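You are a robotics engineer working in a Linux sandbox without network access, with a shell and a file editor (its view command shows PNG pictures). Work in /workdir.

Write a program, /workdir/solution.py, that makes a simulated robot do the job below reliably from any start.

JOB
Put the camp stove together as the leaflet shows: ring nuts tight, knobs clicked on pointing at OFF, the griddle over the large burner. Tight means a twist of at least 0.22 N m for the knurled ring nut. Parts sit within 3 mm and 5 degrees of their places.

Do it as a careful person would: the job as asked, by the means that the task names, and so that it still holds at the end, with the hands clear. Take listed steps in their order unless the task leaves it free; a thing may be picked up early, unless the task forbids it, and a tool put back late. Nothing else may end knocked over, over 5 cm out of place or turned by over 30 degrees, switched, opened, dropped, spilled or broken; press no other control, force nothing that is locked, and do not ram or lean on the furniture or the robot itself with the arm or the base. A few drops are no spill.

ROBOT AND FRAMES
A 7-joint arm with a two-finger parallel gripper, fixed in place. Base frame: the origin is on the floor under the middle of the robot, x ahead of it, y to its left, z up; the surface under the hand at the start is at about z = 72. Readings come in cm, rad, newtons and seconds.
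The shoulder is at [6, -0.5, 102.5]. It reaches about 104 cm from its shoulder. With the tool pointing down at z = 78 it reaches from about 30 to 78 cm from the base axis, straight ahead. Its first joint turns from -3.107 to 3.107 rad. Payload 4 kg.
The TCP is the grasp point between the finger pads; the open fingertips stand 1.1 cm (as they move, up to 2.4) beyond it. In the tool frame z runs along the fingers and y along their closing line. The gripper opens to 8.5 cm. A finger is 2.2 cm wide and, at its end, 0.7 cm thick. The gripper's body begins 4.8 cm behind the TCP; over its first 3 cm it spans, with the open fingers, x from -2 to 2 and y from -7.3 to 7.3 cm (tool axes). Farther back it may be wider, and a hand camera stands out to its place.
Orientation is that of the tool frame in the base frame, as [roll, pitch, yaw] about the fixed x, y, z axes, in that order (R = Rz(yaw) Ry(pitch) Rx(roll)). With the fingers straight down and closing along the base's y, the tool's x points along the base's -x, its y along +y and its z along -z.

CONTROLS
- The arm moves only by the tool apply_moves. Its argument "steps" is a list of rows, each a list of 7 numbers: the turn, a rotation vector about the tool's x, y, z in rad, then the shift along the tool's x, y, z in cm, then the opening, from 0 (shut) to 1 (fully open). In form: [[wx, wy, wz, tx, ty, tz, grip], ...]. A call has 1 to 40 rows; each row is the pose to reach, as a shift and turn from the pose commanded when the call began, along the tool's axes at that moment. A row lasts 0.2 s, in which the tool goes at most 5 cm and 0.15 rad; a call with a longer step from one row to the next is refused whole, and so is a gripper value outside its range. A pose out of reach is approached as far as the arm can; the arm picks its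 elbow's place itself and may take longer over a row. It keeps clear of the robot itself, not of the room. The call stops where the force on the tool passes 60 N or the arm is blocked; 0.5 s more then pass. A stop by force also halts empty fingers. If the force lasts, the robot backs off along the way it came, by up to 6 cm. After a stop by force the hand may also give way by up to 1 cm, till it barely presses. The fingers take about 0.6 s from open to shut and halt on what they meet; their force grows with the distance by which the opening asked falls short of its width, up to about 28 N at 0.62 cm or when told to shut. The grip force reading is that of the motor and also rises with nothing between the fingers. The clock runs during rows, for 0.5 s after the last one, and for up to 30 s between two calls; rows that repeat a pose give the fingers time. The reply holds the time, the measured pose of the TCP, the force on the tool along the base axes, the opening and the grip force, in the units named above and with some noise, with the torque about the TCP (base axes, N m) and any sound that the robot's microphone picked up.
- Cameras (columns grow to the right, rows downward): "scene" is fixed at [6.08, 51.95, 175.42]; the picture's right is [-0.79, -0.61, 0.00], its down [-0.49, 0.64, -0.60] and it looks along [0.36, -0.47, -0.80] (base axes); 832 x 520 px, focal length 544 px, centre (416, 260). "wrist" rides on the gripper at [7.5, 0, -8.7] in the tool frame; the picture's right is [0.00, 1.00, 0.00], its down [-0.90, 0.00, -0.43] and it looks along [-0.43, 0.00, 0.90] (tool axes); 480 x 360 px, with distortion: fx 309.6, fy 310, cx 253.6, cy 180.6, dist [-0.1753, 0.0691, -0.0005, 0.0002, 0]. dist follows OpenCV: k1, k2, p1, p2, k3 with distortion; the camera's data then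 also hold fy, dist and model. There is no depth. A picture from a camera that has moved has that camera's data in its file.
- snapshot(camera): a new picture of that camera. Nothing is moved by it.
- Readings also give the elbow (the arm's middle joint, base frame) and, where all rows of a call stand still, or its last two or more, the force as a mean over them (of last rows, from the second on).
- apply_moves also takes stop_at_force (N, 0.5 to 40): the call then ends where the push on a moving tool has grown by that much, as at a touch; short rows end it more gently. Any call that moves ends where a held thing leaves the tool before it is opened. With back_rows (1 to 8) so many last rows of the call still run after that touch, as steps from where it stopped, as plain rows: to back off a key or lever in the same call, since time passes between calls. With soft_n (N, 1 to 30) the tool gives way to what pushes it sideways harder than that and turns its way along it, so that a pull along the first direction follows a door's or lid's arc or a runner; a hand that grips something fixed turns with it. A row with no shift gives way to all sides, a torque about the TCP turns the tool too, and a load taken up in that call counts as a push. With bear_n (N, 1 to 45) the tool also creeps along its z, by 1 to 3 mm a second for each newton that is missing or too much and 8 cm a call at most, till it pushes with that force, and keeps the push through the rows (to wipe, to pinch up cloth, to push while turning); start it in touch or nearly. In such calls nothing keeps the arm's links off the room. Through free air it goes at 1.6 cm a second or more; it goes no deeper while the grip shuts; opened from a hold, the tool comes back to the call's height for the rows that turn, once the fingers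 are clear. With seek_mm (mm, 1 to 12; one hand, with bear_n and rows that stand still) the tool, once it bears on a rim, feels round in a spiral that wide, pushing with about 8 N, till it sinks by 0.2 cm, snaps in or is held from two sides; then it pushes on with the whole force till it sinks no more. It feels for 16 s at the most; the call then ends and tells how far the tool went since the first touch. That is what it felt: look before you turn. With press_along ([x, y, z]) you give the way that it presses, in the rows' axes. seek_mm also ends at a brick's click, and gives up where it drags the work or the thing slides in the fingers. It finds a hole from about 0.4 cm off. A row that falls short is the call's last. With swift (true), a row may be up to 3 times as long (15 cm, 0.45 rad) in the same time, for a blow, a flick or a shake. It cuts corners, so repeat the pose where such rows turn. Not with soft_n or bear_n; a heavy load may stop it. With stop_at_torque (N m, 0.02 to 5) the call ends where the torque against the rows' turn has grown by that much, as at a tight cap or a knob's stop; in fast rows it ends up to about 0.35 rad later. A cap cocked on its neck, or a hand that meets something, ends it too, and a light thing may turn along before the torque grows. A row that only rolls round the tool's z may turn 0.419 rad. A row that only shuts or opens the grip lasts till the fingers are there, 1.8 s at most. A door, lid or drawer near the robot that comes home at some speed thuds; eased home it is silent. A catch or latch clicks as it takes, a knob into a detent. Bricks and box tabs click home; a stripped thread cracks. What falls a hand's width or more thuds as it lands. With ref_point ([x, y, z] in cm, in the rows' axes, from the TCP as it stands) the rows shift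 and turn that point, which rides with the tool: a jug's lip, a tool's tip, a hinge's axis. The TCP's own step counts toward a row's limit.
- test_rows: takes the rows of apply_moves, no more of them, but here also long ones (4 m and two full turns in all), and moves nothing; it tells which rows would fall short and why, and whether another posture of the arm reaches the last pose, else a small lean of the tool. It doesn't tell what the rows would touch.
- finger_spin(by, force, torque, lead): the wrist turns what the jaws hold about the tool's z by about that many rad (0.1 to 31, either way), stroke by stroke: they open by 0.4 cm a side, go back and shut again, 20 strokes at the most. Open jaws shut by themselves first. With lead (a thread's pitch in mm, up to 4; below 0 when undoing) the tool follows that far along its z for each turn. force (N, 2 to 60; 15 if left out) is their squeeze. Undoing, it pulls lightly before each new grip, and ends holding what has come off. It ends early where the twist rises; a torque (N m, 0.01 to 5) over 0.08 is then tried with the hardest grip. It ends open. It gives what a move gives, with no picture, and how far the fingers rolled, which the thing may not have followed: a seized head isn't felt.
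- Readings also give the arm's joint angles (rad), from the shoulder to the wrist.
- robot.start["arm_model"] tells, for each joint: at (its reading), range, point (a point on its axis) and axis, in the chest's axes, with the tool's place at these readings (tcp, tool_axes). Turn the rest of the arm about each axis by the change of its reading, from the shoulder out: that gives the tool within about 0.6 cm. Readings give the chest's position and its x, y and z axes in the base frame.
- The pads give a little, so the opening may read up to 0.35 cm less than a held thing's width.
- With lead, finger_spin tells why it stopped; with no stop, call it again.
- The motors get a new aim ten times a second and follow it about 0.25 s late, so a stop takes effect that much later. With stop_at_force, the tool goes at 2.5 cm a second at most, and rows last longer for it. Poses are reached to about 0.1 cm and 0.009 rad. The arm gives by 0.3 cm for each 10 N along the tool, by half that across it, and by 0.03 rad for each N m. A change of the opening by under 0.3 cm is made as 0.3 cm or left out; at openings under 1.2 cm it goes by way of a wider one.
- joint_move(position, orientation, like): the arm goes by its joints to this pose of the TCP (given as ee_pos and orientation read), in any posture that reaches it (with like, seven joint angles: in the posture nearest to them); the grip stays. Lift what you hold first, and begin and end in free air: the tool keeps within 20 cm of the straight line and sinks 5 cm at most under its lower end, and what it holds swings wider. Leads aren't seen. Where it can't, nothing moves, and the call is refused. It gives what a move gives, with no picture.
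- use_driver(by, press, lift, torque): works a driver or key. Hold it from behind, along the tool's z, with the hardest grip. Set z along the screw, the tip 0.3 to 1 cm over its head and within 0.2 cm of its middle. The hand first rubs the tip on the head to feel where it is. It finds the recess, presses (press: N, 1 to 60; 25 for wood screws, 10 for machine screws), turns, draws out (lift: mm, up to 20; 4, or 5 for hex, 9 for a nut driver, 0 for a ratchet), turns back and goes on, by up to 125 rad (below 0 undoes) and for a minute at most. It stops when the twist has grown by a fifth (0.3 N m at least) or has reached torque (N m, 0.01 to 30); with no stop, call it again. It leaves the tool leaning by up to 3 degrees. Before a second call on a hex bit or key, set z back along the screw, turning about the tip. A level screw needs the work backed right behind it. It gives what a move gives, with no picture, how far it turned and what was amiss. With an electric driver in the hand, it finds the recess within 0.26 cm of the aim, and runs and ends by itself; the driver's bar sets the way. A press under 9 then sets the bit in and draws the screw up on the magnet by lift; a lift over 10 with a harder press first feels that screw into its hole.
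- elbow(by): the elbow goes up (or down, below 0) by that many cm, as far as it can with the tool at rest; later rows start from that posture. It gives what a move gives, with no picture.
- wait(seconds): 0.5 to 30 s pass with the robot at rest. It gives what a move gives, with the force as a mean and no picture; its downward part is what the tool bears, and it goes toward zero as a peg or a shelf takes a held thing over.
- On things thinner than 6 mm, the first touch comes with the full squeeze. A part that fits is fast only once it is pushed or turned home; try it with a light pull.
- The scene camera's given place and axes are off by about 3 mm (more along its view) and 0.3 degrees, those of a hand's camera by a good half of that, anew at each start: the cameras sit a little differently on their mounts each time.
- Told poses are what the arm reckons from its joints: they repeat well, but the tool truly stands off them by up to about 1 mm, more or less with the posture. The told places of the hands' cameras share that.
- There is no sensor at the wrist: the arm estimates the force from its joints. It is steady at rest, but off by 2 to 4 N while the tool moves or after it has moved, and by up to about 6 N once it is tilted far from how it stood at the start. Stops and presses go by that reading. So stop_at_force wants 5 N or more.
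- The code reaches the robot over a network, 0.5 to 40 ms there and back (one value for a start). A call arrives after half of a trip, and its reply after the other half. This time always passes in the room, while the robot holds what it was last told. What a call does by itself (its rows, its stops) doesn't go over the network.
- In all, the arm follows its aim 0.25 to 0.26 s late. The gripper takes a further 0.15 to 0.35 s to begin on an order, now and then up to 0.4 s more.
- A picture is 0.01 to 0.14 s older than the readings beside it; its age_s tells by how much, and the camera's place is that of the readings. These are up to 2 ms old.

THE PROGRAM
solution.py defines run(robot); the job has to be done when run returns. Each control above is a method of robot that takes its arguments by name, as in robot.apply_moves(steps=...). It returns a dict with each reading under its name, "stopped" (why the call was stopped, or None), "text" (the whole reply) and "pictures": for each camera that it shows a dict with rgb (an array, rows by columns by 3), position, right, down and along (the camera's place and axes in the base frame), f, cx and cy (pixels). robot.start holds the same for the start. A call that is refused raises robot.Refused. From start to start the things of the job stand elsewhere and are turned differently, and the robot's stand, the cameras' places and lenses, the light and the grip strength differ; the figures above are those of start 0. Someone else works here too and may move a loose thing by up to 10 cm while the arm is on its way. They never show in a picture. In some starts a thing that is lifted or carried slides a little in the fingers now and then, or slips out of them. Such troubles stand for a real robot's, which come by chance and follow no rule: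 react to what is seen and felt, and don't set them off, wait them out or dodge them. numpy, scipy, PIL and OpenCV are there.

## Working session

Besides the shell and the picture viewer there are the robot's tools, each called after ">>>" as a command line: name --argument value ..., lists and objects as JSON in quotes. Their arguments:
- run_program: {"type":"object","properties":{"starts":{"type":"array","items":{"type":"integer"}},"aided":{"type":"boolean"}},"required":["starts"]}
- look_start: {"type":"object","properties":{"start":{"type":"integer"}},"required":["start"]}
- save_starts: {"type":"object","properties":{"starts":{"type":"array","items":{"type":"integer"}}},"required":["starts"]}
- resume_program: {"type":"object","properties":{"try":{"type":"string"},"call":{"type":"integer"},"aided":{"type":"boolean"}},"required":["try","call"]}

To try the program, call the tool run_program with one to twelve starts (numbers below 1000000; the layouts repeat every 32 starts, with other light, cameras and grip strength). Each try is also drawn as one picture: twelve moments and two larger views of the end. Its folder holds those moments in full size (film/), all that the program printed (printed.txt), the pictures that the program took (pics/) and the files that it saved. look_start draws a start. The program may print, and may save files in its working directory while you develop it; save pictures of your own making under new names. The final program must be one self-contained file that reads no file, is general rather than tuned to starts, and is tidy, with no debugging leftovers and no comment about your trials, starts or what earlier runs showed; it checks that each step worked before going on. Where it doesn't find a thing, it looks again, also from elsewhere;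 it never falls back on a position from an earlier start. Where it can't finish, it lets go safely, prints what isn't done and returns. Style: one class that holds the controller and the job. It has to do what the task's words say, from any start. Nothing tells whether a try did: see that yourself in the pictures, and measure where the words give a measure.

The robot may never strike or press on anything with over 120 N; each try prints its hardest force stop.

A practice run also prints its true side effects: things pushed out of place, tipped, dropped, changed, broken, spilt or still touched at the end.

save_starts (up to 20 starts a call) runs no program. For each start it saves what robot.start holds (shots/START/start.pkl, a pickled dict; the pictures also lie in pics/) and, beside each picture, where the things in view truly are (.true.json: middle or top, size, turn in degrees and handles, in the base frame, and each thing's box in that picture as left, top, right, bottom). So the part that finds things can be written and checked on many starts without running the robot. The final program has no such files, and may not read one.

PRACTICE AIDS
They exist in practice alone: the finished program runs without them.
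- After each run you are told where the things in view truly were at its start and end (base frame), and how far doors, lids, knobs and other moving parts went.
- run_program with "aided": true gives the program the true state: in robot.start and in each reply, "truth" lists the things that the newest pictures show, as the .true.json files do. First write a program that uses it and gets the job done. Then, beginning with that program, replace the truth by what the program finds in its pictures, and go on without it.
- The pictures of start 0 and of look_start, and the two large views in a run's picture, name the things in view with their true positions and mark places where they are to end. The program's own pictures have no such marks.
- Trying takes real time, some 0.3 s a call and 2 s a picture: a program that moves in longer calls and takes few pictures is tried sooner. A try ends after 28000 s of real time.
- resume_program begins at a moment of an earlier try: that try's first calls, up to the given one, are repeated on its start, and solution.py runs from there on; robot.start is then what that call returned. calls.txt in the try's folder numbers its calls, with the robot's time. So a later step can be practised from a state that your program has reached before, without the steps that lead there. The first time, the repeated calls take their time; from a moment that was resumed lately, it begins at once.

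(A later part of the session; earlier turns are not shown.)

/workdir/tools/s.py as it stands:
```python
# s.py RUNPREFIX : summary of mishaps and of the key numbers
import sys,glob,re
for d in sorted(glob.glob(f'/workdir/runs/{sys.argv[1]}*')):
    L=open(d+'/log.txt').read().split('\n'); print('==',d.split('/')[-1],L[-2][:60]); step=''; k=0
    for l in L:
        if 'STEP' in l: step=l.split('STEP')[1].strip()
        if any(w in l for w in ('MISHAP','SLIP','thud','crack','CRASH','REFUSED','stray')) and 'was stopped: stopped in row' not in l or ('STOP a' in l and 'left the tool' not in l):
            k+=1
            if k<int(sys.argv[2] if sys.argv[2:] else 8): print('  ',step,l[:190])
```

>>> run_program --starts '[181,182,183,184,185,186,187,188,189,190,191,192]'

```text
start 181: the program ran to its end; ended at 1060 s after 437 calls; force stops 0; side effects: none; picture: runs/043_start181/film.png
truly, at the start (base frame, cm): camp stove body middle [49.6, 10.0, 75.9], turned -90.0 degrees; drip bowl middle [65.2, -14.3, 72.7], turned -93.0 degrees; large burner cup middle [48.9, -11.1, 73.2], turned -33.0 degrees; large flame ring middle [37.2, -35.9, 72.7], turned -56.0 degrees; large burner top middle [47.0, 50.0, 72.6], turned -98.0 degrees; pan support middle [76.0, 29.3, 75.3], turned 102.0 degrees; drip bowl middle [56.5, -27.8, 72.7], turned -91.0 degrees; small burner cup middle [52.1, -41.5, 73.2], turned -99.0 degrees; small flame ring middle [47.0, -18.7, 72.7], turned -99.0 degrees; small burner top middle [42.5, -25.4, 72.6], turned -5.0 degrees; pan support middle [72.4, 48.7, 75.3], turned 64.0 degrees; short wind shield middle [67.4, 14.9, 78.0], turned -96.0 degrees; short wind shield middle [65.9, 0.2, 78.0], turned -96.0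 degrees; long wind shield middle [70.8, 7.1, 78.0], turned -96.0 degrees; pitta griddle middle [53.8, 33.9, 73.8], turned -178.0 degrees; knurled ring nut middle [35.2, -7.9, 72.5], turned 4.0 degrees
truly, at the end (base frame, cm): camp stove body middle [49.6, 10.0, 75.9], turned -90.0 degrees; drip bowl middle [50.7, 17.2, 77.7], turned -64.0 degrees; pan support middle [50.6, 17.2, 80.3], turned 90.0 degrees; drip bowl middle [50.6, 2.9, 77.7], turned -59.0 degrees; small burner cup middle [50.6, 2.8, 79.8], turned -55.0 degrees; small flame ring middle [50.5, 2.9, 81.2], turned -77.0 degrees; small burner top middle [50.6, 2.9, 82.0], turned 36.0 degrees; pan support middle [50.6, 2.9, 80.3], turned 90.0 degrees; short wind shield middle [51.0, 23.9, 82.0], turned 0.0 degrees; short wind shield middle [51.0, -4.0, 82.0], turned 0.0 degrees; long wind shield middle [57.8, 10.0, 82.0], turned -90.0 degrees; pitta griddle middle [50.4, 17.3, 84.7], turned -90.0 degrees; knurled ring nut middle [50.6, 2.8, 77.8], turned 65.0 degrees; control knob middle [41.4, 14.0, 78.4], turned -90.0 degrees; control knob middle [41.4, 6.0, 78.4], turned -90.0 degrees; slotted shield stand middle [68.8, 7.3, 73.4], turned -96.0 degrees
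fitted 18, 0 notes

start 182: the program ran to its end; ended at 1096 s after 457 calls; force stops 0; side effects: none; picture: runs/043_start182/film.png
truly, at the start (base frame, cm): camp stove body middle [43.2, 0.2, 75.9], turned -92.0 degrees; drip bowl middle [62.9, -22.6, 72.7], turned -109.0 degrees; large burner cup middle [31.5, -34.8, 73.2], turned 9.0 degrees; large flame ring middle [32.5, -43.2, 72.7], turned 67.0 degrees; large burner top middle [38.9, 46.8, 72.6], turned -33.0 degrees; pan support middle [61.6, 28.3, 75.3], turned -126.0 degrees; drip bowl middle [55.4, -43.9, 72.7], turned -118.0 degrees; small burner cup middle [29.4, -23.2, 73.2], turned 158.0 degrees; small flame ring middle [44.6, -33.9, 72.7], turned -83.0 degrees; small burner top middle [37.9, -27.0, 72.6], turned 23.0 degrees; pan support middle [52.8, 47.1, 75.3], turned 166.0 degrees; short wind shield middle [63.2, 10.0, 78.0], turned -100.0 degrees; short wind shield middle [60.6, -4.6, 78.0], turned -100.0 degrees; long wind shield middle [66.1, 2.0, 78.0], turned -100.0 degrees; pitta griddle middle [44.2, 26.4, 73.8], turned -83.0 degrees; knurled ring nut middle [36.1, -19.5, 72.5], turned -59.0 degrees
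truly, at the end (base frame, cm): camp stove body middle [43.2, 0.2, 75.9], turned -92.0 degrees; drip bowl middle [43.9, -7.0, 77.7], turned 144.0 degrees; pan support middle [44.0, -7.0, 80.3], turned 178.0 degrees; drip bowl middle [44.6, 7.3, 77.7], turned -76.0 degrees; small burner top middle [43.9, -7.1, 82.0], turned 51.0 degrees; pan support middle [44.5, 7.3, 80.3], turned 178.0 degrees; short wind shield middle [45.2, 14.1, 82.0], turned -2.0 degrees; short wind shield middle [44.1, -13.9, 82.0], turned -2.0 degrees; long wind shield middle [51.4, -0.1, 82.0], turned -92.0 degrees; pitta griddle middle [44.5, 7.4, 84.7], turned -92.0 degrees; control knob middle [35.2, 4.5, 78.4], turned -93.0 degrees; knurled ring nut middle [44.5, 7.3, 77.8], turned 81.0 degrees; control knob middle [34.9, -3.5, 78.4], turned -92.0 degrees; slotted shield stand middle [64.1, 2.3, 73.4], turned -101.0 degrees
367 s15 MISHAP in pick : a move was stopped: stopped in row 8: the held thing left the tool; the commanded pose is now
fitted 18, 1 notes

start 183: the program ran to its end; ended at 1109 s after 460 calls; force stops 0; side effects: none; picture: runs/043_start183/film.png
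truly, at the start (base frame, cm): camp stove body middle [29.1, 44.0, 75.9], turned -41.0 degrees; drip bowl middle [56.8, 43.2, 72.7], turned -147.0 degrees; large burner cup middle [51.5, 21.3, 73.2], turned -32.0 degrees; large flame ring middle [39.7, 10.3, 72.7], turned -149.0 degrees; large burner top middle [12.6, 79.8, 72.6], turned -102.0 degrees; pan support middle [23.7, 71.1, 75.3], turned -45.0 degrees; drip bowl middle [53.6, 7.8, 72.7], turned -1.0 degrees; small burner cup middle [70.0, 23.8, 73.2], turned 110.0 degrees; small flame ring middle [56.2, 29.7, 72.7], turned 74.0 degrees; small burner top middle [43.9, 28.4, 72.6], turned -166.0 degrees; pan support middle [-2.4, 77.4, 75.3], turned -112.0 degrees; short wind shield middle [34.7, 61.7, 78.0], turned -33.0 degrees; short wind shield middle [47.2, 53.7, 78.0], turned -33.0 degrees; long wind shield middle [43.2, 61.3, 78.0], turned -33.0 degrees; pitta griddle middle [8.8, 63.3, 73.8], turned -65.0 degrees; knurled ring nut middle [39.8, 20.5, 72.5], turned -83.0 degrees
truly, at the end (base frame, cm): camp stove body middle [29.1, 44.0, 75.9], turned -41.0 degrees; drip bowl middle [35.2, 40.0, 77.7], turned 172.0 degrees; pan support middle [35.3, 40.0, 80.3], turned -41.0 degrees; drip bowl middle [24.2, 49.4, 77.7], turned 19.0 degrees; small burner cup middle [35.2, 40.1, 79.8], turned 145.0 degrees; small flame ring middle [35.3, 40.1, 81.2], turned 94.0 degrees; small burner top middle [35.4, 40.1, 82.0], turned -138.0 degrees; pan support middle [24.2, 49.4, 80.3], turned -131.0 degrees; short wind shield middle [19.4, 54.2, 82.0], turned 49.0 degrees; short wind shield middle [40.6, 35.8, 82.0], turned 49.0 degrees; long wind shield middle [34.4, 50.2, 82.0], turned -41.0 degrees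; pitta griddle middle [24.1, 49.4, 84.7], turned -41.0 degrees; knurled ring nut middle [35.2, 40.0, 77.8], turned -45.0 degrees; control knob middle [20.7, 40.4, 78.4], turned -41.0 degrees; control knob middle [26.8, 35.2, 78.4], turned -41.0 degrees; slotted shield stand middle [42.0, 59.4, 73.4], turned -32.0 degrees
132 s4 MISHAP in pick/confirm : the large burner cup is not where it was
fitted 18, 1 notes

start 184: the program ran to its end; ended at 1069 s after 436 calls; force stops 0; side effects: none; picture: runs/043_start184/film.png
truly, at the start (base frame, cm): camp stove body middle [36.6, 34.4, 75.9], turned -46.0 degrees; drip bowl middle [68.5, 28.6, 72.7], turned 134.0 degrees; large burner cup middle [73.3, 8.9, 73.2], turned 85.0 degrees; large flame ring middle [64.5, -4.7, 72.7], turned -138.0 degrees; large burner top middle [12.5, 67.5, 72.6], turned 38.0 degrees; pan support middle [39.3, 63.1, 75.3], turned 74.0 degrees; drip bowl middle [80.6, 17.6, 72.7], turned 34.0 degrees; small burner cup middle [56.2, 12.7, 73.2], turned 145.0 degrees; small flame ring middle [67.4, 16.0, 72.7], turned 61.0 degrees; small burner top middle [61.3, 7.5, 72.6], turned 75.0 degrees; pan support middle [22.7, 76.5, 75.3], turned 1.0 degrees; short wind shield middle [49.3, 51.3, 78.0], turned -60.0 degrees; short wind shield middle [56.6, 38.4, 78.0], turned -60.0 degrees; long wind shield middle [56.6, 47.0, 78.0], turned -60.0 degrees; pitta griddle middle [17.9, 48.8, 73.8], turned -45.0 degrees; knurled ring nut middle [47.4, 14.6, 72.5], turned 36.0 degrees
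truly, at the end (base frame, cm): camp stove body middle [36.6, 34.4, 75.9], turned -46.0 degrees; drip bowl middle [32.2, 40.3, 77.7], turned 164.0 degrees; pan support middle [42.3, 30.0, 80.3], turned 44.0 degrees; drip bowl middle [42.2, 30.1, 77.7], turned 45.0 degrees; small flame ring middle [42.3, 30.0, 81.2], turned 86.0 degrees; small burner top middle [42.3, 30.0, 82.0], turned 105.0 degrees; pan support middle [32.3, 40.3, 80.3], turned -46.0 degrees; short wind shield middle [27.6, 45.6, 82.0], turned 44.0 degrees; short wind shield middle [47.3, 25.3, 82.0], turned 44.0 degrees; long wind shield middle [42.5, 40.2, 82.0], turned -46.0 degrees; pitta griddle middle [32.2, 40.3, 84.7], turned -46.0 degrees; knurled ring nut middle [32.3, 40.3, 77.8], turned 68.0 degrees; control knob middle [27.9, 31.6, 78.4], turned -46.0 degrees; control knob middle [33.5, 25.9, 78.4], turned -46.0 degrees; slotted shield stand middle [55.0, 46.0, 73.4], turned -60.0 degrees
fitted 18, 0 notes

start 185: the program ran to its end; ended at 1086 s after 444 calls; force stops 0; side effects: none; picture: runs/043_start185/film.png
truly, at the start (base frame, cm): camp stove body middle [34.5, 42.5, 75.9], turned -42.0 degrees; drip bowl middle [62.0, 40.9, 72.7], turned -49.0 degrees; large burner cup middle [59.2, 26.3, 73.2], turned -87.0 degrees; large flame ring middle [50.6, 19.0, 72.7], turned -9.0 degrees; large burner top middle [2.2, 51.0, 72.6], turned -48.0 degrees; pan support middle [33.1, 76.3, 75.3], turned -7.0 degrees; drip bowl middle [71.7, 31.4, 72.7], turned 47.0 degrees; small burner cup middle [48.4, 9.2, 73.2], turned -59.0 degrees; small flame ring middle [64.3, 20.7, 72.7], turned -39.0 degrees; small burner top middle [74.0, 18.6, 72.6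], turned 19.0 degrees; pan support middle [16.6, 81.8, 75.3], turned -129.0 degrees; short wind shield middle [41.5, 59.9, 78.0], turned -29.0 degrees; short wind shield middle [54.4, 52.7, 78.0], turned -29.0 degrees; long wind shield middle [50.0, 60.0, 78.0], turned -29.0 degrees; pitta griddle middle [17.5, 60.6, 73.8], turned -35.0 degrees; knurled ring nut middle [41.7, 14.8, 72.5], turned 40.0 degrees
truly, at the end (base frame, cm): camp stove body middle [34.4, 42.5, 75.9], turned -42.0 degrees; drip bowl middle [40.4, 38.5, 77.7], turned -25.0 degrees; pan support middle [29.8, 48.0, 80.3], turned 48.0 degrees; drip bowl middle [29.7, 48.0, 77.7], turned 80.0 degrees; small burner cup middle [40.5, 38.4, 79.8], turned -26.0 degrees; small flame ring middle [40.6, 38.5, 81.2], turned -5.0 degrees; small burner top middle [40.7, 38.5, 82.0], turned 49.0 degrees; pan support middle [40.4, 38.6, 80.3], turned 138.0 degrees; short wind shield middle [25.0, 52.9, 82.0], turned 48.0 degrees; short wind shield middle [45.8, 34.2, 82.0], turned 48.0 degrees; long wind shield middle [40.0, 48.7, 82.0], turned -42.0 degrees; pitta griddle middle [29.8, 48.1, 84.7], turned -42.0 degrees; knurled ring nut middle [40.5, 38.4, 77.8], turned 75.0 degrees; control knob middle [26.0, 39.0, 78.4], turned -42.0 degrees; knurled ring nut middle [29.7, 48.0, 77.8], turned -2.0 degrees; control knob middle [32.0, 33.7, 78.4], turned -42.0 degrees
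66 s1 MISHAP in pick/confirm : the drip bowl is not where it was
fitted 18, 1 notes

start 186: the program ran to its end; ended at 1134 s after 468 calls; force stops 0; side effects: none; picture: runs/043_start186/film.png
truly, at the start (base frame, cm): camp stove body middle [38.6, 38.6, 75.9], turned -45.0 degrees; drip bowl middle [65.7, 33.0, 72.7], turned -41.0 degrees; large burner cup middle [36.8, 17.9, 73.2], turned -134.0 degrees; large flame ring middle [60.0, 13.1, 72.7], turned -173.0 degrees; large burner top middle [2.5, 62.6, 72.6], turned 104.0 degrees; pan support middle [30.8, 64.0, 75.3], turned -45.0 degrees; drip bowl middle [78.6, 5.7, 72.7], turned -120.0 degrees; small burner cup middle [44.4, 11.7, 73.2], turned -132.0 degrees; small flame ring middle [67.1, 18.1, 72.7], turned 17.0 degrees; small burner top middle [75.7, 19.5, 72.6], turned -46.0 degrees; pan support middle [23.6, 77.3, 75.3], turned -24.0 degrees; short wind shield middle [44.7, 58.4, 78.0], turned -54.0 degrees; short wind shield middle [53.4, 46.4, 78.0], turned -54.0 degrees; long wind shield middle [52.5, 54.8, 78.0], turned -54.0 degrees; pitta griddle middle [19.1, 52.6, 73.8], turned -62.0 degrees; knurled ring nut middle [57.1, 26.2, 72.5], turned -14.0 degrees
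truly, at the end (base frame, cm): camp stove body middle [38.6, 38.6, 75.9], turned -45.0 degrees; drip bowl middle [34.2, 44.3, 77.7], turned -55.0 degrees; large burner cup middle [34.2, 44.5, 79.8], turned -104.0 degrees; pan support middle [34.3, 44.3, 80.3], turned -45.0 degrees; drip bowl middle [44.5, 34.2, 77.7], turned -88.0 degrees; small burner cup middle [44.4, 34.3, 79.8], turned -104.0 degrees; small burner top middle [44.5, 34.4, 82.0], turned -17.0 degrees; pan support middle [44.4, 34.2, 80.3], turned -45.0 degrees; short wind shield middle [29.7, 49.6, 82.0], turned 45.0 degrees; short wind shield middle [49.5, 29.8, 82.0], turned 45.0 degrees; long wind shield middle [44.5, 44.4, 82.0], turned -45.0 degrees; pitta griddle middle [34.2, 44.4, 84.7], turned -45.0 degrees; knurled ring nut middle [34.2, 44.4, 77.8], turned 4.0 degrees; control knob middle [30.0, 35.7, 78.4], turned -45.0 degrees; control knob middle [35.6, 30.0, 78.4], turned -44.0 degrees; slotted shield stand middle [50.7, 53.5, 73.4], turned -54.0 degrees
199 s7 MISHAP in put_on : a move was stopped: stopped in row 4: the held thing left the tool; the commanded pose is n
fitted 18, 1 notes

start 187: the program ran to its end; ended at 1082 s after 449 calls; force stops 0; side effects: none; picture: runs/043_start187/film.png
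truly, at the start (base frame, cm): camp stove body middle [44.7, 5.6, 75.9], turned -90.0 degrees; drip bowl middle [62.6, -17.6, 72.7], turned 50.0 degrees; large burner cup middle [34.8, -37.8, 73.2], turned -18.0 degrees; large flame ring middle [30.2, -22.9, 72.7], turned 108.0 degrees; large burner top middle [28.3, 27.0, 72.6], turned 12.0 degrees; pan support middle [73.6, 2.8, 75.3], turned -90.0 degrees; drip bowl middle [58.3, -38.0, 72.7], turned -42.0 degrees; small burner cup middle [37.6, -17.2, 73.2], turned -175.0 degrees; small flame ring middle [52.2, -26.8, 72.7], turned 52.0 degrees; small burner top middle [41.4, -44.9, 72.6], turned -170.0 degrees; pan support middle [62.3, 27.0, 75.3], turned -1.0 degrees; short wind shield middle [59.1, 13.0, 78.0], turned -91.0 degrees; short wind shield middle [59.0, -1.8, 78.0], turned -91.0 degrees; long wind shield middle [63.2, 5.6, 78.0], turned -91.0 degrees; pitta griddle middle [40.8, 29.3, 73.8], turned -101.0 degrees; knurled ring nut middle [30.0, -9.8, 72.5], turned -45.0 degrees
truly, at the end (base frame, cm): camp stove body middle [44.7, 5.6, 75.9], turned -90.0 degrees; drip bowl middle [45.7, -1.5, 77.7], turned -57.0 degrees; large burner cup middle [45.7, 12.9, 79.8], turned 78.0 degrees; pan support middle [45.8, -1.5, 80.3], turned -90.0 degrees; drip bowl middle [45.7, 12.8, 77.7], turned 4.0 degrees; small burner cup middle [45.7, -1.5, 79.8], turned -141.0 degrees; small flame ring middle [45.7, -1.5, 81.2], turned 77.0 degrees; small burner top middle [45.7, -1.5, 82.0], turned -110.0 degrees; pan support middle [45.6, 12.8, 80.3], turned 0.0 degrees; short wind shield middle [45.9, 19.6, 82.0], turned 1.0 degrees; short wind shield middle [46.1, -8.6, 82.0], turned 0.0 degrees; long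 wind shield middle [53.0, 5.7, 82.0], turned -90.0 degrees; pitta griddle middle [45.6, 12.8, 84.7], turned -89.0 degrees; knurled ring nut middle [45.7, -1.5, 77.8], turned 45.0 degrees; control knob middle [36.5, 9.6, 78.4], turned -89.0 degrees; knurled ring nut middle [45.6, 12.9, 77.8], turned -46.0 degrees
fitted 18, 0 notes

start 188: the program ran to its end; ended at 1543 s after 632 calls; force stops 0; side effects: none; picture: runs/043_start188/film.png
truly, at the start (base frame, cm): camp stove body middle [35.6, -19.5, 75.9], turned -137.0 degrees; drip bowl middle [9.5, -64.1, 72.7], turned -52.0 degrees; large burner cup middle [13.0, -36.6, 73.2], turned 158.0 degrees; large flame ring middle [19.7, -47.6, 72.7], turned -136.0 degrees; large burner top middle [72.2, 0.5, 72.6], turned -138.0 degrees; pan support middle [64.0, -16.6, 75.3], turned -135.0 degrees; drip bowl middle [22.3, -69.2, 72.7], turned -120.0 degrees; small burner cup middle [32.2, -53.9, 73.2], turned -141.0 degrees; small flame ring middle [28.3, -60.4, 72.7], turned -138.0 degrees; small burner top middle [-1.5, -42.4, 72.6], turned 131.0 degrees; pan support middle [81.8, -18.7, 75.3], turned -121.0 degrees; short wind shield middle [52.5, -27.3, 78.0], turned -108.0 degrees; short wind shield middle [47.9, -41.3, 78.0], turned -108.0 degrees; long wind shield middle [54.2, -35.6, 78.0], turned -108.0 degrees; pitta griddle middle [51.6, 0.8, 73.8], turned -135.0 degrees; knurled ring nut middle [13.7, -27.3, 72.5], turned -123.0 degrees
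truly, at the end (base frame, cm): camp stove body middle [35.6, -19.6, 75.9], turned -137.0 degrees; drip bowl middle [31.1, -25.2, 77.7], turned -33.0 degrees; large burner cup middle [41.6, -15.4, 79.8], turned -121.0 degrees; pan support middle [41.6, -15.4, 80.3], turned 133.0 degrees; drip bowl middle [41.6, -15.5, 77.7], turned -60.0 degrees; small burner cup middle [31.1, -25.1, 79.8], turned -113.0 degrees; small flame ring middle [31.1, -25.1, 81.2], turned -112.0 degrees; small burner top middle [31.1, -25.1, 82.0], turned -172.0 degrees; pan support middle [31.1, -25.1, 80.3], turned -138.0 degrees; short wind shield middle [46.9, -11.1, 82.0], turned -47.0 degrees; short wind shield middle [26.1, -30.2, 82.0], turned -47.0 degrees; long wind shield middle [41.2, -25.6, 82.0], turned -137.0 degrees; pitta griddle middle [41.7, -15.4, 84.7], turned -137.0 degrees; knurled ring nut middle [31.0, -25.2, 77.8], turned -76.0 degrees; control knob middle [33.0, -10.8, 78.4], turned -137.0 degrees; knurled ring nut middle [41.6, -15.4, 77.8], turned -83.0 degrees
75 s1 MISHAP in put_on : a move was stopped: stopped in row 10: the held thing left the tool; the commanded pose is 
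284 s10 MISHAP in put_on : a move was stopped: stopped in row 21: the held thing left the tool; the commanded pose is 
387 s12 MISHAP in put_on : a move was stopped: stopped in row 24: the held thing left the tool; the commanded pose is 
fitted 18, 3 notes

start 189: the program ran to its end; ended at 1101 s after 453 calls; force stops 0; side effects: none; picture: runs/043_start189/film.png
truly, at the start (base frame, cm): camp stove body middle [29.0, 36.9, 75.9], turned 134.0 degrees; drip bowl middle [57.2, 29.5, 72.7], turned 44.0 degrees; large burner cup middle [45.1, 14.5, 73.2], turned -32.0 degrees; large flame ring middle [48.6, 4.5, 72.7], turned -110.0 degrees; large burner top middle [2.7, 73.4, 72.6], turned -132.0 degrees; pan support middle [22.5, 67.3, 75.3], turned -79.0 degrees; drip bowl middle [66.6, 22.0, 72.7], turned -56.0 degrees; small burner cup middle [59.0, 40.2, 73.2], turned 132.0 degrees; small flame ring middle [56.0, 18.8, 72.7], turned 155.0 degrees; small burner top middle [62.7, 2.8, 72.6], turned 75.0 degrees; pan support middle [11.5, 80.8, 75.3], turned -30.0 degrees; short wind shield middle [37.0, 54.6, 78.0], turned -46.0 degrees; short wind shield middle [47.4, 44.0, 78.0], turned -46.0 degrees; long wind shield middle [45.2, 52.2, 78.0], turned -46.0 degrees; pitta griddle middle [10.3, 53.1, 73.8], turned -138.0 degrees; knurled ring nut middle [41.7, 21.2, 72.5], turned -150.0 degrees
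truly, at the end (base frame, cm): camp stove body middle [29.0, 36.8, 75.9], turned 134.0 degrees; drip bowl middle [33.4, 30.9, 77.7], turned 118.0 degrees; pan support middle [33.3, 31.0, 80.3], turned -136.0 degrees; drip bowl middle [23.4, 41.3, 77.7], turned -13.0 degrees; small flame ring middle [23.4, 41.4, 81.2], turned -151.0 degrees; small burner top middle [23.4, 41.4, 82.0], turned 134.0 degrees; pan support middle [23.3, 41.3, 80.3], turned -46.0 degrees; short wind shield middle [37.7, 25.8, 82.0], turned 44.0 degrees; short wind shield middle [18.5, 45.8, 82.0], turned 44.0 degrees; long wind shield middle [23.1, 31.2, 82.0], turned -46.0 degrees; pitta griddle middle [33.3, 31.0, 84.7], turned 134.0 degrees; control knob middle [37.7, 39.6, 78.4], turned 134.0 degrees; knurled ring nut middle [33.3, 31.0, 77.8], turned -10.0 degrees; control knob middle [32.1, 45.4, 78.4], turned 134.0 degrees; slotted shield stand middle [44.3, 51.4, 73.4], turned -46.0 degrees
204 s7 MISHAP in pick/confirm : the small flame ring is not where it was
fitted 18, 1 notes

start 190: the program ran to its end; ended at 1117 s after 444 calls; force stops 0; side effects: none; picture: runs/043_start190/film.png
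truly, at the start (base frame, cm): camp stove body middle [38.6, 34.9, 75.9], turned -40.0 degrees; drip bowl middle [67.3, 56.4, 72.7], turned 123.0 degrees; large burner cup middle [77.0, -5.5, 73.2], turned -61.0 degrees; large flame ring middle [56.5, 4.8, 72.7], turned 112.0 degrees; large burner top middle [8.3, 60.9, 72.6], turned -66.0 degrees; pan support middle [36.3, 68.2, 75.3], turned -10.0 degrees; drip bowl middle [68.1, 15.8, 72.7], turned 107.0 degrees; small burner cup middle [78.4, 26.0, 73.2], turned 120.0 degrees; small flame ring middle [76.2, 8.0, 72.7], turned 153.0 degrees; small burner top middle [85.9, 9.1, 72.6], turned 131.0 degrees; pan support middle [14.7, 76.2, 75.3], turned 100.0 degrees; short wind shield middle [47.7, 50.9, 78.0], turned -48.0 degrees; short wind shield middle [57.7, 39.9, 78.0], turned -48.0 degrees; long wind shield middle [55.8, 48.2, 78.0], turned -48.0 degrees; pitta griddle middle [20.3, 50.2, 73.8], turned -43.0 degrees; knurled ring nut middle [51.4, 11.3, 72.5], turned 34.0 degrees
truly, at the end (base frame, cm): camp stove body middle [38.6, 34.9, 75.9], turned -40.0 degrees; drip bowl middle [44.7, 31.1, 77.7], turned 98.0 degrees; pan support middle [44.7, 31.1, 80.3], turned -39.0 degrees; drip bowl middle [33.8, 40.3, 77.7], turned 142.0 degrees; small burner cup middle [44.8, 31.1, 79.8], turned 141.0 degrees; small flame ring middle [44.8, 31.1, 81.2], turned -173.0 degrees; small burner top middle [44.8, 31.1, 82.0], turned 148.0 degrees; pan support middle [33.7, 40.3, 80.3], turned 49.0 degrees; short wind shield middle [28.7, 45.0, 82.0], turned 50.0 degrees; short wind shield middle [50.3, 27.1, 82.0], turned 50.0 degrees; long wind shield middle [43.8, 41.2, 82.0], turned -40.0 degrees; pitta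 griddle middle [33.7, 40.3, 84.7], turned -40.0 degrees; control knob middle [30.3, 31.2, 78.4], turned -40.0 degrees; knurled ring nut middle [44.8, 31.1, 77.8], turned -64.0 degrees; control knob middle [36.4, 26.0, 78.4], turned -40.0 degrees; slotted shield stand middle [54.3, 46.8, 73.4], turned -48.0 degrees
109 s3 MISHAP in pick/confirm : the ring nut is not where it was
fitted 18, 1 notes

start 191: the program ran to its end; ended at 1079 s after 436 calls; force stops 0; side effects: none; picture: runs/043_start191/film.png
truly, at the start (base frame, cm): camp stove body middle [44.6, 0.0, 75.9], turned -90.0 degrees; drip bowl middle [63.9, -23.7, 72.7], turned 28.0 degrees; large burner cup middle [29.8, -18.2, 73.2], turned 92.0 degrees; large flame ring middle [30.7, -34.8, 72.7], turned -110.0 degrees; large burner top middle [36.6, 49.6, 72.6], turned -66.0 degrees; pan support middle [74.9, 30.1, 75.3], turned 16.0 degrees; drip bowl middle [55.5, -42.0, 72.7], turned 3.0 degrees; small burner cup middle [33.8, -46.8, 73.2], turned -91.0 degrees; small flame ring middle [47.1, -30.9, 72.7], turned -40.0 degrees; small burner top middle [40.3, -31.5, 72.6], turned 6.0 degrees; pan support middle [55.5, 39.2, 75.3], turned 107.0 degrees; short wind shield middle [63.5, 10.1, 78.0], turned -94.0 degrees; short wind shield middle [62.4, -4.6, 78.0], turned -94.0 degrees; long wind shield middle [67.1, 2.5, 78.0], turned -94.0 degrees; pitta griddle middle [38.5, 30.7, 73.8], turned 94.0 degrees; knurled ring nut middle [28.7, -24.6, 72.5], turned -7.0 degrees
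truly, at the end (base frame, cm): camp stove body middle [44.6, 0.0, 75.9], turned -90.0 degrees; drip bowl middle [45.6, -7.1, 77.7], turned -46.0 degrees; pan support middle [45.6, 7.2, 80.3], turned 0.0 degrees; drip bowl middle [45.6, 7.2, 77.7], turned 49.0 degrees; small burner cup middle [45.6, -7.2, 79.8], turned -45.0 degrees; small burner top middle [45.6, -7.2, 82.0], turned 37.0 degrees; pan support middle [45.6, -7.1, 80.3], turned 90.0 degrees; short wind shield middle [46.0, 14.0, 82.0], turned 0.0 degrees; short wind shield middle [46.1, -14.0, 82.0], turned 0.0 degrees; long wind shield middle [52.8, 0.1, 82.0], turned -90.0 degrees; pitta griddle middle [45.6, 7.3, 84.7], turned 90.0 degrees; knurled ring nut middle [45.6, -7.2, 77.8], turned 43.0 degrees; control knob middle [36.4, 4.0, 78.4], turned -91.0 degrees; control knob middle [36.4, -4.0, 78.4], turned -90.0 degrees; slotted shield stand middle [65.1, 2.6, 73.4], turned -94.0 degrees
fitted 18, 0 notes

start 192: the program ran to its end; ended at 1182 s after 507 calls; force stops 0; side effects: none; picture: runs/043_start192/film.png
truly, at the start (base frame, cm): camp stove body middle [50.0, -1.2, 75.9], turned -90.0 degrees; drip bowl middle [66.2, -27.7, 72.7], turned 151.0 degrees; large burner cup middle [45.0, -54.6, 73.2], turned -125.0 degrees; large flame ring middle [48.4, -25.7, 72.7], turned -71.0 degrees; large burner top middle [31.0, 14.3, 72.6], turned 157.0 degrees; pan support middle [68.7, 29.5, 75.3], turned -106.0 degrees; drip bowl middle [66.5, -41.9, 72.7], turned 92.0 degrees; small burner cup middle [35.1, -14.6, 73.2], turned 138.0 degrees; small flame ring middle [51.5, -34.4, 72.7], turned 13.0 degrees; small burner top middle [43.6, -34.5, 72.6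], turned -7.0 degrees; pan support middle [53.7, 42.8, 75.3], turned 164.0 degrees; short wind shield middle [65.9, 2.1, 78.0], turned -91.0 degrees; short wind shield middle [65.7, -12.7, 78.0], turned -91.0 degrees; long wind shield middle [70.0, -5.4, 78.0], turned -91.0 degrees; pitta griddle middle [49.4, 23.4, 73.8], turned -130.0 degrees; knurled ring nut middle [37.5, -23.1, 72.5], turned -63.0 degrees
truly, at the end (base frame, cm): camp stove body middle [50.0, -1.2, 75.9], turned -90.0 degrees; drip bowl middle [51.0, -8.4, 77.7], turned 91.0 degrees; pan support middle [51.0, 5.9, 80.3], turned -90.0 degrees; drip bowl middle [51.0, 6.0, 77.7], turned 138.0 degrees; small burner cup middle [51.0, -8.4, 79.8], turned 153.0 degrees; small flame ring middle [51.0, -8.3, 81.2], turned 44.0 degrees; small burner top middle [50.9, -8.3, 82.0], turned 24.0 degrees; pan support middle [50.9, -8.5, 80.3], turned 90.0 degrees; short wind shield middle [51.3, 12.8, 82.0], turned 0.0 degrees; short wind shield middle [51.5, -15.1, 82.0], turned 0.0 degrees; long wind shield middle [58.1, -1.2, 82.0], turned -90.0 degrees; pitta griddle middle [51.0, 6.0, 84.7], turned -90.0 degrees; knurled ring nut middle [51.0, -8.4, 77.8], turned -35.0 degrees; control knob middle [41.7, 2.7, 78.4], turned -90.0 degrees; control knob middle [41.8, -5.3, 78.4], turned -89.0 degrees; slotted shield stand middle [68.2, -5.3, 73.4], turned -91.0 degrees
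374 s14 MISHAP in put_on/lower : the griddle does not go home
fitted 18, 1 notes
```

```bash
cd /workdir; python3 tools/s.py 043 | cut -c1-220 | head -70; grep -n "STEP 14" -A60 runs/043_start192/log.txt | cut -c1-230
```

```text
== 043_start181 [ 437 1060.2] END fitted 18 cpu 76
== 043_start182 [ 457 1096.1] END fitted 18 cpu 78
   15 short wind shield [ 367  930.5] SLIP short wind shield tool [63.38, 9.89, 86.42] since grip 2.1 moved [ 0.07 -0.03  3.22]
== 043_start183 [ 460 1109.0] END fitted 18 cpu 90
   4 large burner cup [ 132  581.8] MISHAP in pick/confirm : the large burner cup is not where it was | ['m0.10 s1.00 [ 0.08 -0.07  0.  ] [0. 0. 0.]', 'm0.10 s1.00 [0.02 0.11 0.  ] [0. 0. 0.]']
== 043_start184 [ 436 1069.1] END fitted 18 cpu 73
== 043_start185 [ 444 1086.0] END fitted 18 cpu 82
   1 drip bowl [  66  137.0] MISHAP in pick/confirm : the drip bowl is not where it was | ['m0.18 s0.71 [ 0.   -0.04  0.  ] [0. 0. 0.]', 'm0.14 s0.74 [ 0.03 -0.03  0.  ] [0. 0. 0.]']
== 043_start186 [ 468 1133.6] END fitted 18 cpu 84
   7 small flame ring [ 199  675.8] SLIP small flame ring tool [64.15, 21.24, 78.84] since grip 2.9 moved [-3.06  2.99  3.93]
   7 small flame ring [ 206  687.2] OUT OF REACH find/find_stray/look_at [59.12, 21.79, 92.49] [0.792, 0.773, 0.487, 1.211, -0.028, 1.222, -2.477]
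   7 small flame ring [ 209  694.2]   stray hunt small flame ring m0.80 t0 [66.91 18.46 72.75] 
   7 small flame ring [ 217  721.7]   stray hunt small flame ring m0.75 t0 [66.89 18.46 72.75] 
== 043_start187 [ 449 1082.3] END fitted 18 cpu 76
== 043_start188 [ 632 1543.3] END fitted 18 cpu 183
   1 drip bowl [  75  170.3] SLIP drip bowl tool [24.48, -51.89, 79.74] since grip 3.9 moved [10.43 11.46  4.9 ]
   1 drip bowl [  80  179.8] OUT OF REACH find/find_stray/look_at [14.57, -54.67, 92.4] [-1.197, 0.693, 0.41, 1.299, -0.281, 1.208, -1.293]
   1 drip bowl [  83  188.7] OUT OF REACH find/find_stray/look_at [16.21, -49.2, 92.27] [-1.751, 0.579, -0.22, 1.58, -0.333, 1.004, 2.595]
   1 drip bowl [  86  190.9]   stray hunt drip bowl m0.89 t0 [ 16.84 -57.09  72.7 ] 
   1 drip bowl [  90  208.9] OUT OF REACH find/find_stray/look_at [15.71, -57.29, 82.07] [-1.23, 0.866, 0.342, 1.304, -0.309, 1.021, -1.361]
   1 drip bowl [  93  214.4] OUT OF REACH find/find_stray/look_at [18.78, -55.68, 81.85] [-1.011, 0.876, 0.321, 1.344, 0.082, 0.972, -2.615]
   1 drip bowl [  96  224.8] OUT OF REACH find/find_stray/look_at [18.0, -56.87, 82.09] [-1.501, 0.876, -0.265, 1.283, 0.239, 1.012, 1.415]
== 043_start189 [ 453 1100.6] END fitted 18 cpu 81
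   7 small flame ring [ 204  692.7] MISHAP in pick/confirm : the small flame ring is not where it was | ['m0.08 s1.00 [0.03 0.   0.  ] [0. 0. 0.]', 'm0.10 s1.00 [ 0.05 -0.04  0.  ] [0. 0. 0.]']
== 043_start190 [ 444 1116.5] END fitted 18 cpu 79
   3 ring nut [ 109  373.2] MISHAP in pick/confirm : the ring nut is not where it was | ['m0.10 s1.00 [-0.02 -0.01  0.  ] [0. 0. 0.]', 'm0.13 s1.00 [0.   0.02 0.  ] [0. 0. 0.]']
== 043_start191 [ 436 1078.6] END fitted 18 cpu 76
== 043_start192 [ 507 1182.5] END fitted 18 cpu 94
   14 griddle [ 374  912.8] MISHAP in put_on/lower : the griddle does not go home | ['m0.74 s0.67 [  8.64 -45.99  81.7 ] [ 0.3  6.8 -0. ]', 'm0.75 s0.69 [  8.64 -45.99  81.53] [ 0.4  6.6 -0. ]']
   14 griddle [ 386  941.0] OUT OF REACH find/find_stray/look_at [40.78, 17.77, 92.28] [-0.257, 0.429, -0.557, 1.922, -0.236, 0.866, 2.599]
   14 griddle [ 389  943.3]   stray hunt griddle m0.70 t0 [43.86 22.73 72.5 ] 
   14 griddle [ 391  958.3] OUT OF REACH find/find_stray/look_at [41.23, 24.19, 81.36] [1.061, 0.607, 0.211, 2.053, 0.682, 0.517, -2.0]
   14 griddle [ 396  973.6] OUT OF REACH find/find_stray/look_at [43.82, 19.67, 81.35] [-0.068, 0.674, -0.375, 1.934, -0.298, 0.6, 2.723]
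   14 griddle [ 399  977.5]   stray hunt griddle m0.73 t0 [43.86 22.72 72.5 ] 
186:[ 323  858.1] STEP 14 griddle
187-[ 323  858.1]   plan r48 az34 roll0.28 lean[-0.  0.] room 5.00 cpu 0.0
188-[ 325  861.4]   confirm m0.75 s0.95 [ 0.01 -0.05  0.  ] [0.  0.  0.1] 
189-[ 325  861.4]   plan r48 az34 roll0.29 lean[-0.  0.] room 5.00 cpu 0.0
190-[ 327  863.5]   confirm m0.63 s0.80 [ 0. -0.  0.] [ 0.   0.  -0.4] 
191-[ 332  869.4]   picked w 0.41 [0.63, 0.34] vs plan [ 0. -0.  0.] [0. 0. 0.] free [ 0.09  0.11 -0.48] [-7.2 -0.8  0. ]
192-[ 334  874.8]   hold SLID m0.33 | m0.77 [-0.07 -0.23  0.34] [7.1 0.3 0.1] w 0.41 
193-[ 334  874.8]   follow r40 az9 roll1.42 lean[0. 0.] m0.87 s0.48 [ 0.03 -0.03 -0.  ] [ 0.  0. -0.]
194-[ 336  876.6]   hold  m0.75 | m0.75  w 0.41 
195-[ 338  879.5]   press 6.0 gap 0.79 xy [0.06 0.02] stopped [0.2, -0.3, -3.2]
196-[ 341  881.2]   hold  m0.76 | m0.76  w 0.41 
197-[ 343  884.2]   press 6.0 gap 0.81 xy [-0.02 -0.  ] stopped [1.0, 0.3, -1.7]
198-[ 346  885.9]   hold  m0.76 | m0.76  w 0.41 
199-[ 348  888.8]   press 6.0 gap 0.81 xy [-0.02 -0.01] stopped [0.4, 1.1, -1.8]
200-[ 351  890.5]   hold  m0.74 | m0.74  w 0.41 
201-[ 353  893.2]   press 6.0 gap 0.80 xy [-0.02 -0.02] stopped [-0.2, -1.0, -2.9]
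202-[ 356  894.9]   hold  m0.72 | m0.72  w 0.41 
203-[ 358  897.9]   press 6.0 gap 0.77 xy [0.02 0.04] stopped [-0.1, -0.2, -2.4]
204-[ 361  899.5]   hold  m0.77 | m0.77  w 0.41 
205-[ 363  902.7]   press 6.0 gap 0.83 xy [0.01 0.05] stopped [0.4, 0.9, -2.0]
206-[ 366  904.3]   hold  m0.74 | m0.74  w 0.41 
207-[ 368  907.2]   press 6.0 gap 0.82 xy [-0.1 -0. ] stopped [0.6, 1.0, -2.2]
208-[ 371  908.9]   hold  m0.74 | m0.75  w 0.41 
209-[ 373  911.9]   press 6.0 gap 0.78 xy [ 0.05 -0.01] stopped [-0.3, 1.3, -1.2]
210-[ 374  912.8] MISHAP in put_on/lower : the griddle does not go home | ['m0.74 s0.67 [  8.64 -45.99  81.7 ] [ 0.3  6.8 -0. ]', 'm0.75 s0.69 [  8.64 -45.99  81.53] [ 0.4  6.6 -0. ]']
211-[ 374  912.8]    last None F [-1.4, 1.1, -3.7] T [-0.02, -0.03, 0.05] w 0.41 miss [0.   0.01 0.01] [ 0.1 -0.1  0.1] q [-0.012, 0.487, -0.37, 1.892, 0.382, 0.862, 0.988]
212-[ 375  914.5]   rest r44 az38 roll0.13 lean[-0.  7.] part tilt 0 cpu 0.5
213-[ 378  923.4]   press 6.0 gap 1.01 xy [-0.03 -0.  ] stopped [0.4, 0.5, -3.4]
214-[ 386  941.0] OUT OF REACH find/find_stray/look_at [40.78, 17.77, 92.28] [-0.257, 0.429, -0.557, 1.922, -0.236, 0.866, 2.599]
215-[ 386  941.0]   elbow [-0.524, 0.569, -0.986, 1.915, 0.089, 0.845, 2.276] [-0.257, 0.429, -0.557, 1.922, -0.236, 0.866, 2.599] [0.   0.   0.01]
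216-[ 389  943.3]   stray hunt griddle m0.70 t0 [43.86 22.73 72.5 ] 
217-[ 391  958.3] OUT OF REACH find/find_stray/look_at [41.23, 24.19, 81.36] [1.061, 0.607, 0.211, 2.053, 0.682, 0.517, -2.0]
218-[ 391  958.3]   elbow [1.511, 0.764, 0.887, 2.07, -0.326, 0.431, -1.031] [1.061, 0.607, 0.211, 2.053, 0.682, 0.517, -2.0] [0.   0.05 0.08]
219-[ 396  973.6] OUT OF REACH find/find_stray/look_at [43.82, 19.67, 81.35] [-0.068, 0.674, -0.375, 1.934, -0.298, 0.6, 2.723]
220-[ 396  973.6]   elbow [-0.492, 1.023, -1.162, 1.918, 0.777, 0.757, 1.735] [-0.068, 0.674, -0.375, 1.934, -0.298, 0.6, 2.723] [ 0.02 -0.03  0.05]
221-[ 399  977.5]   stray hunt griddle m0.73 t0 [43.86 22.72 72.5 ] 
222-[ 399  977.5]   plan r46 az25 roll0.35 lean[-0. -0.] room 1.59 cpu 0.0
223-[ 401  986.7]   confirm m0.72 s0.96 [0.03 0.   0.  ] [ 0.   0.  -0.2] 
224-[ 401  986.7]   plan r46 az25 roll0.34 lean[-0.  0.] room 1.55 cpu 0.0
225-[ 403  988.8]   confirm m0.64 s0.87 [-0.02 -0.    0.  ] [0. 0. 0.] 
226-[ 408  994.5]   picked w 0.41 [0.64, 0.72] vs plan [-0.1  -0.08 -0.05] [ 0.   0.1 -0. ] free [0. 0. 0.] [ 0. -0. -0.]
227-[ 410  999.1]   hold  m0.75 | m0.75  w 0.41 
228-[ 410  999.1]   follow r51 az7 roll1.45 lean[-0.  0.] m0.85 s0.33 [ 0.02 -0.18 -0.  ] [0.  0.  0.1]
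229-[ 412 1001.0]   hold  m0.72 | m0.71  w 0.41 
230-[ 414 1005.3]   press 6.0 gap -0.08 xy [0.03 0.01] stopped [0.4, 0.6, -3.2]
231-[ 417 1008.1]   seat True m0.79 s0.94 [ 0.04  0.06 -0.01] [0.1 0.5 0.3] 
232-[ 417 1008.1] STEP 15 short wind shield
233-[ 419 1016.9] OUT OF REACH find_shield/look_at [65.48, -10.27, 99.38] [-0.038, 0.782, 0.229, 0.864, -0.072, 1.524, -1.772]
234-[ 419 1016.9]   elbow [0.239, 0.911, 1.059, 0.885, -0.672, 1.646, -1.468] [-0.038, 0.782, 0.229, 0.864, -0.072, 1.524, -1.772] [0.01 0.02 0.01]
235-[ 424 1026.4]   gap 0.76
236-[ 424 1026.4]   gap 0.30
237-[ 424 1026.4] find_rack [0.59 0.58 0.56 0.27]
238-[ 426 1031.0] OUT OF REACH find_shield/measure_shield/look_at [62.42, 3.07, 93.26] [-0.133, 0.658, -0.244, 1.321, 0.07, 1.098, 2.307]
239-[ 426 1031.0]   elbow [-0.421, 0.792, -0.843, 1.309, 0.529, 1.187, 1.984] [-0.133, 0.658, -0.244, 1.321, 0.07, 1.098, 2.307] [ 0.03  0.   -0.04]
240-[ 429 1041.2] OUT OF REACH find_shield/measure_shield/look_at [62.39, 0.95, 93.22] [0.26, 0.658, 0.351, 1.325, -0.138, 1.122, -2.347]
241-[ 429 1041.2]   elbow [0.571, 0.805, 1.0, 1.34, -0.614, 1.251, -2.007] [0.26, 0.658, 0.351, 1.325, -0.138, 1.122, -2.347] [ 0.01 -0.01  0.  ]
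242-[ 430 1041.2]   shield r56 az1 roll-2.43 lean[ 6. -1.] m0.74 s1.00 [-0.01  0.02 -0.01] [-0. -0.  0.] [-0.11  0.03 -0.01] [0. 0. 0.] 
243-[ 430 1041.2]   plan r60 az2 roll-1.62 lean[-0. -0.] room 1.11 cpu 0.1
244-[ 432 1043.8]   confirm m0.66 s1.00 [0.  0.1 0. ] [0.  0.  0.3] 
245-[ 432 1043.8]   plan r60 az2 roll-1.61 lean[-0.  0.] room 1.02 cpu 0.1
246-[ 434 1045.8]   confirm m0.64 s1.00 [-0.    0.01  0.01] [ 0.   0.  -0.3] 
```

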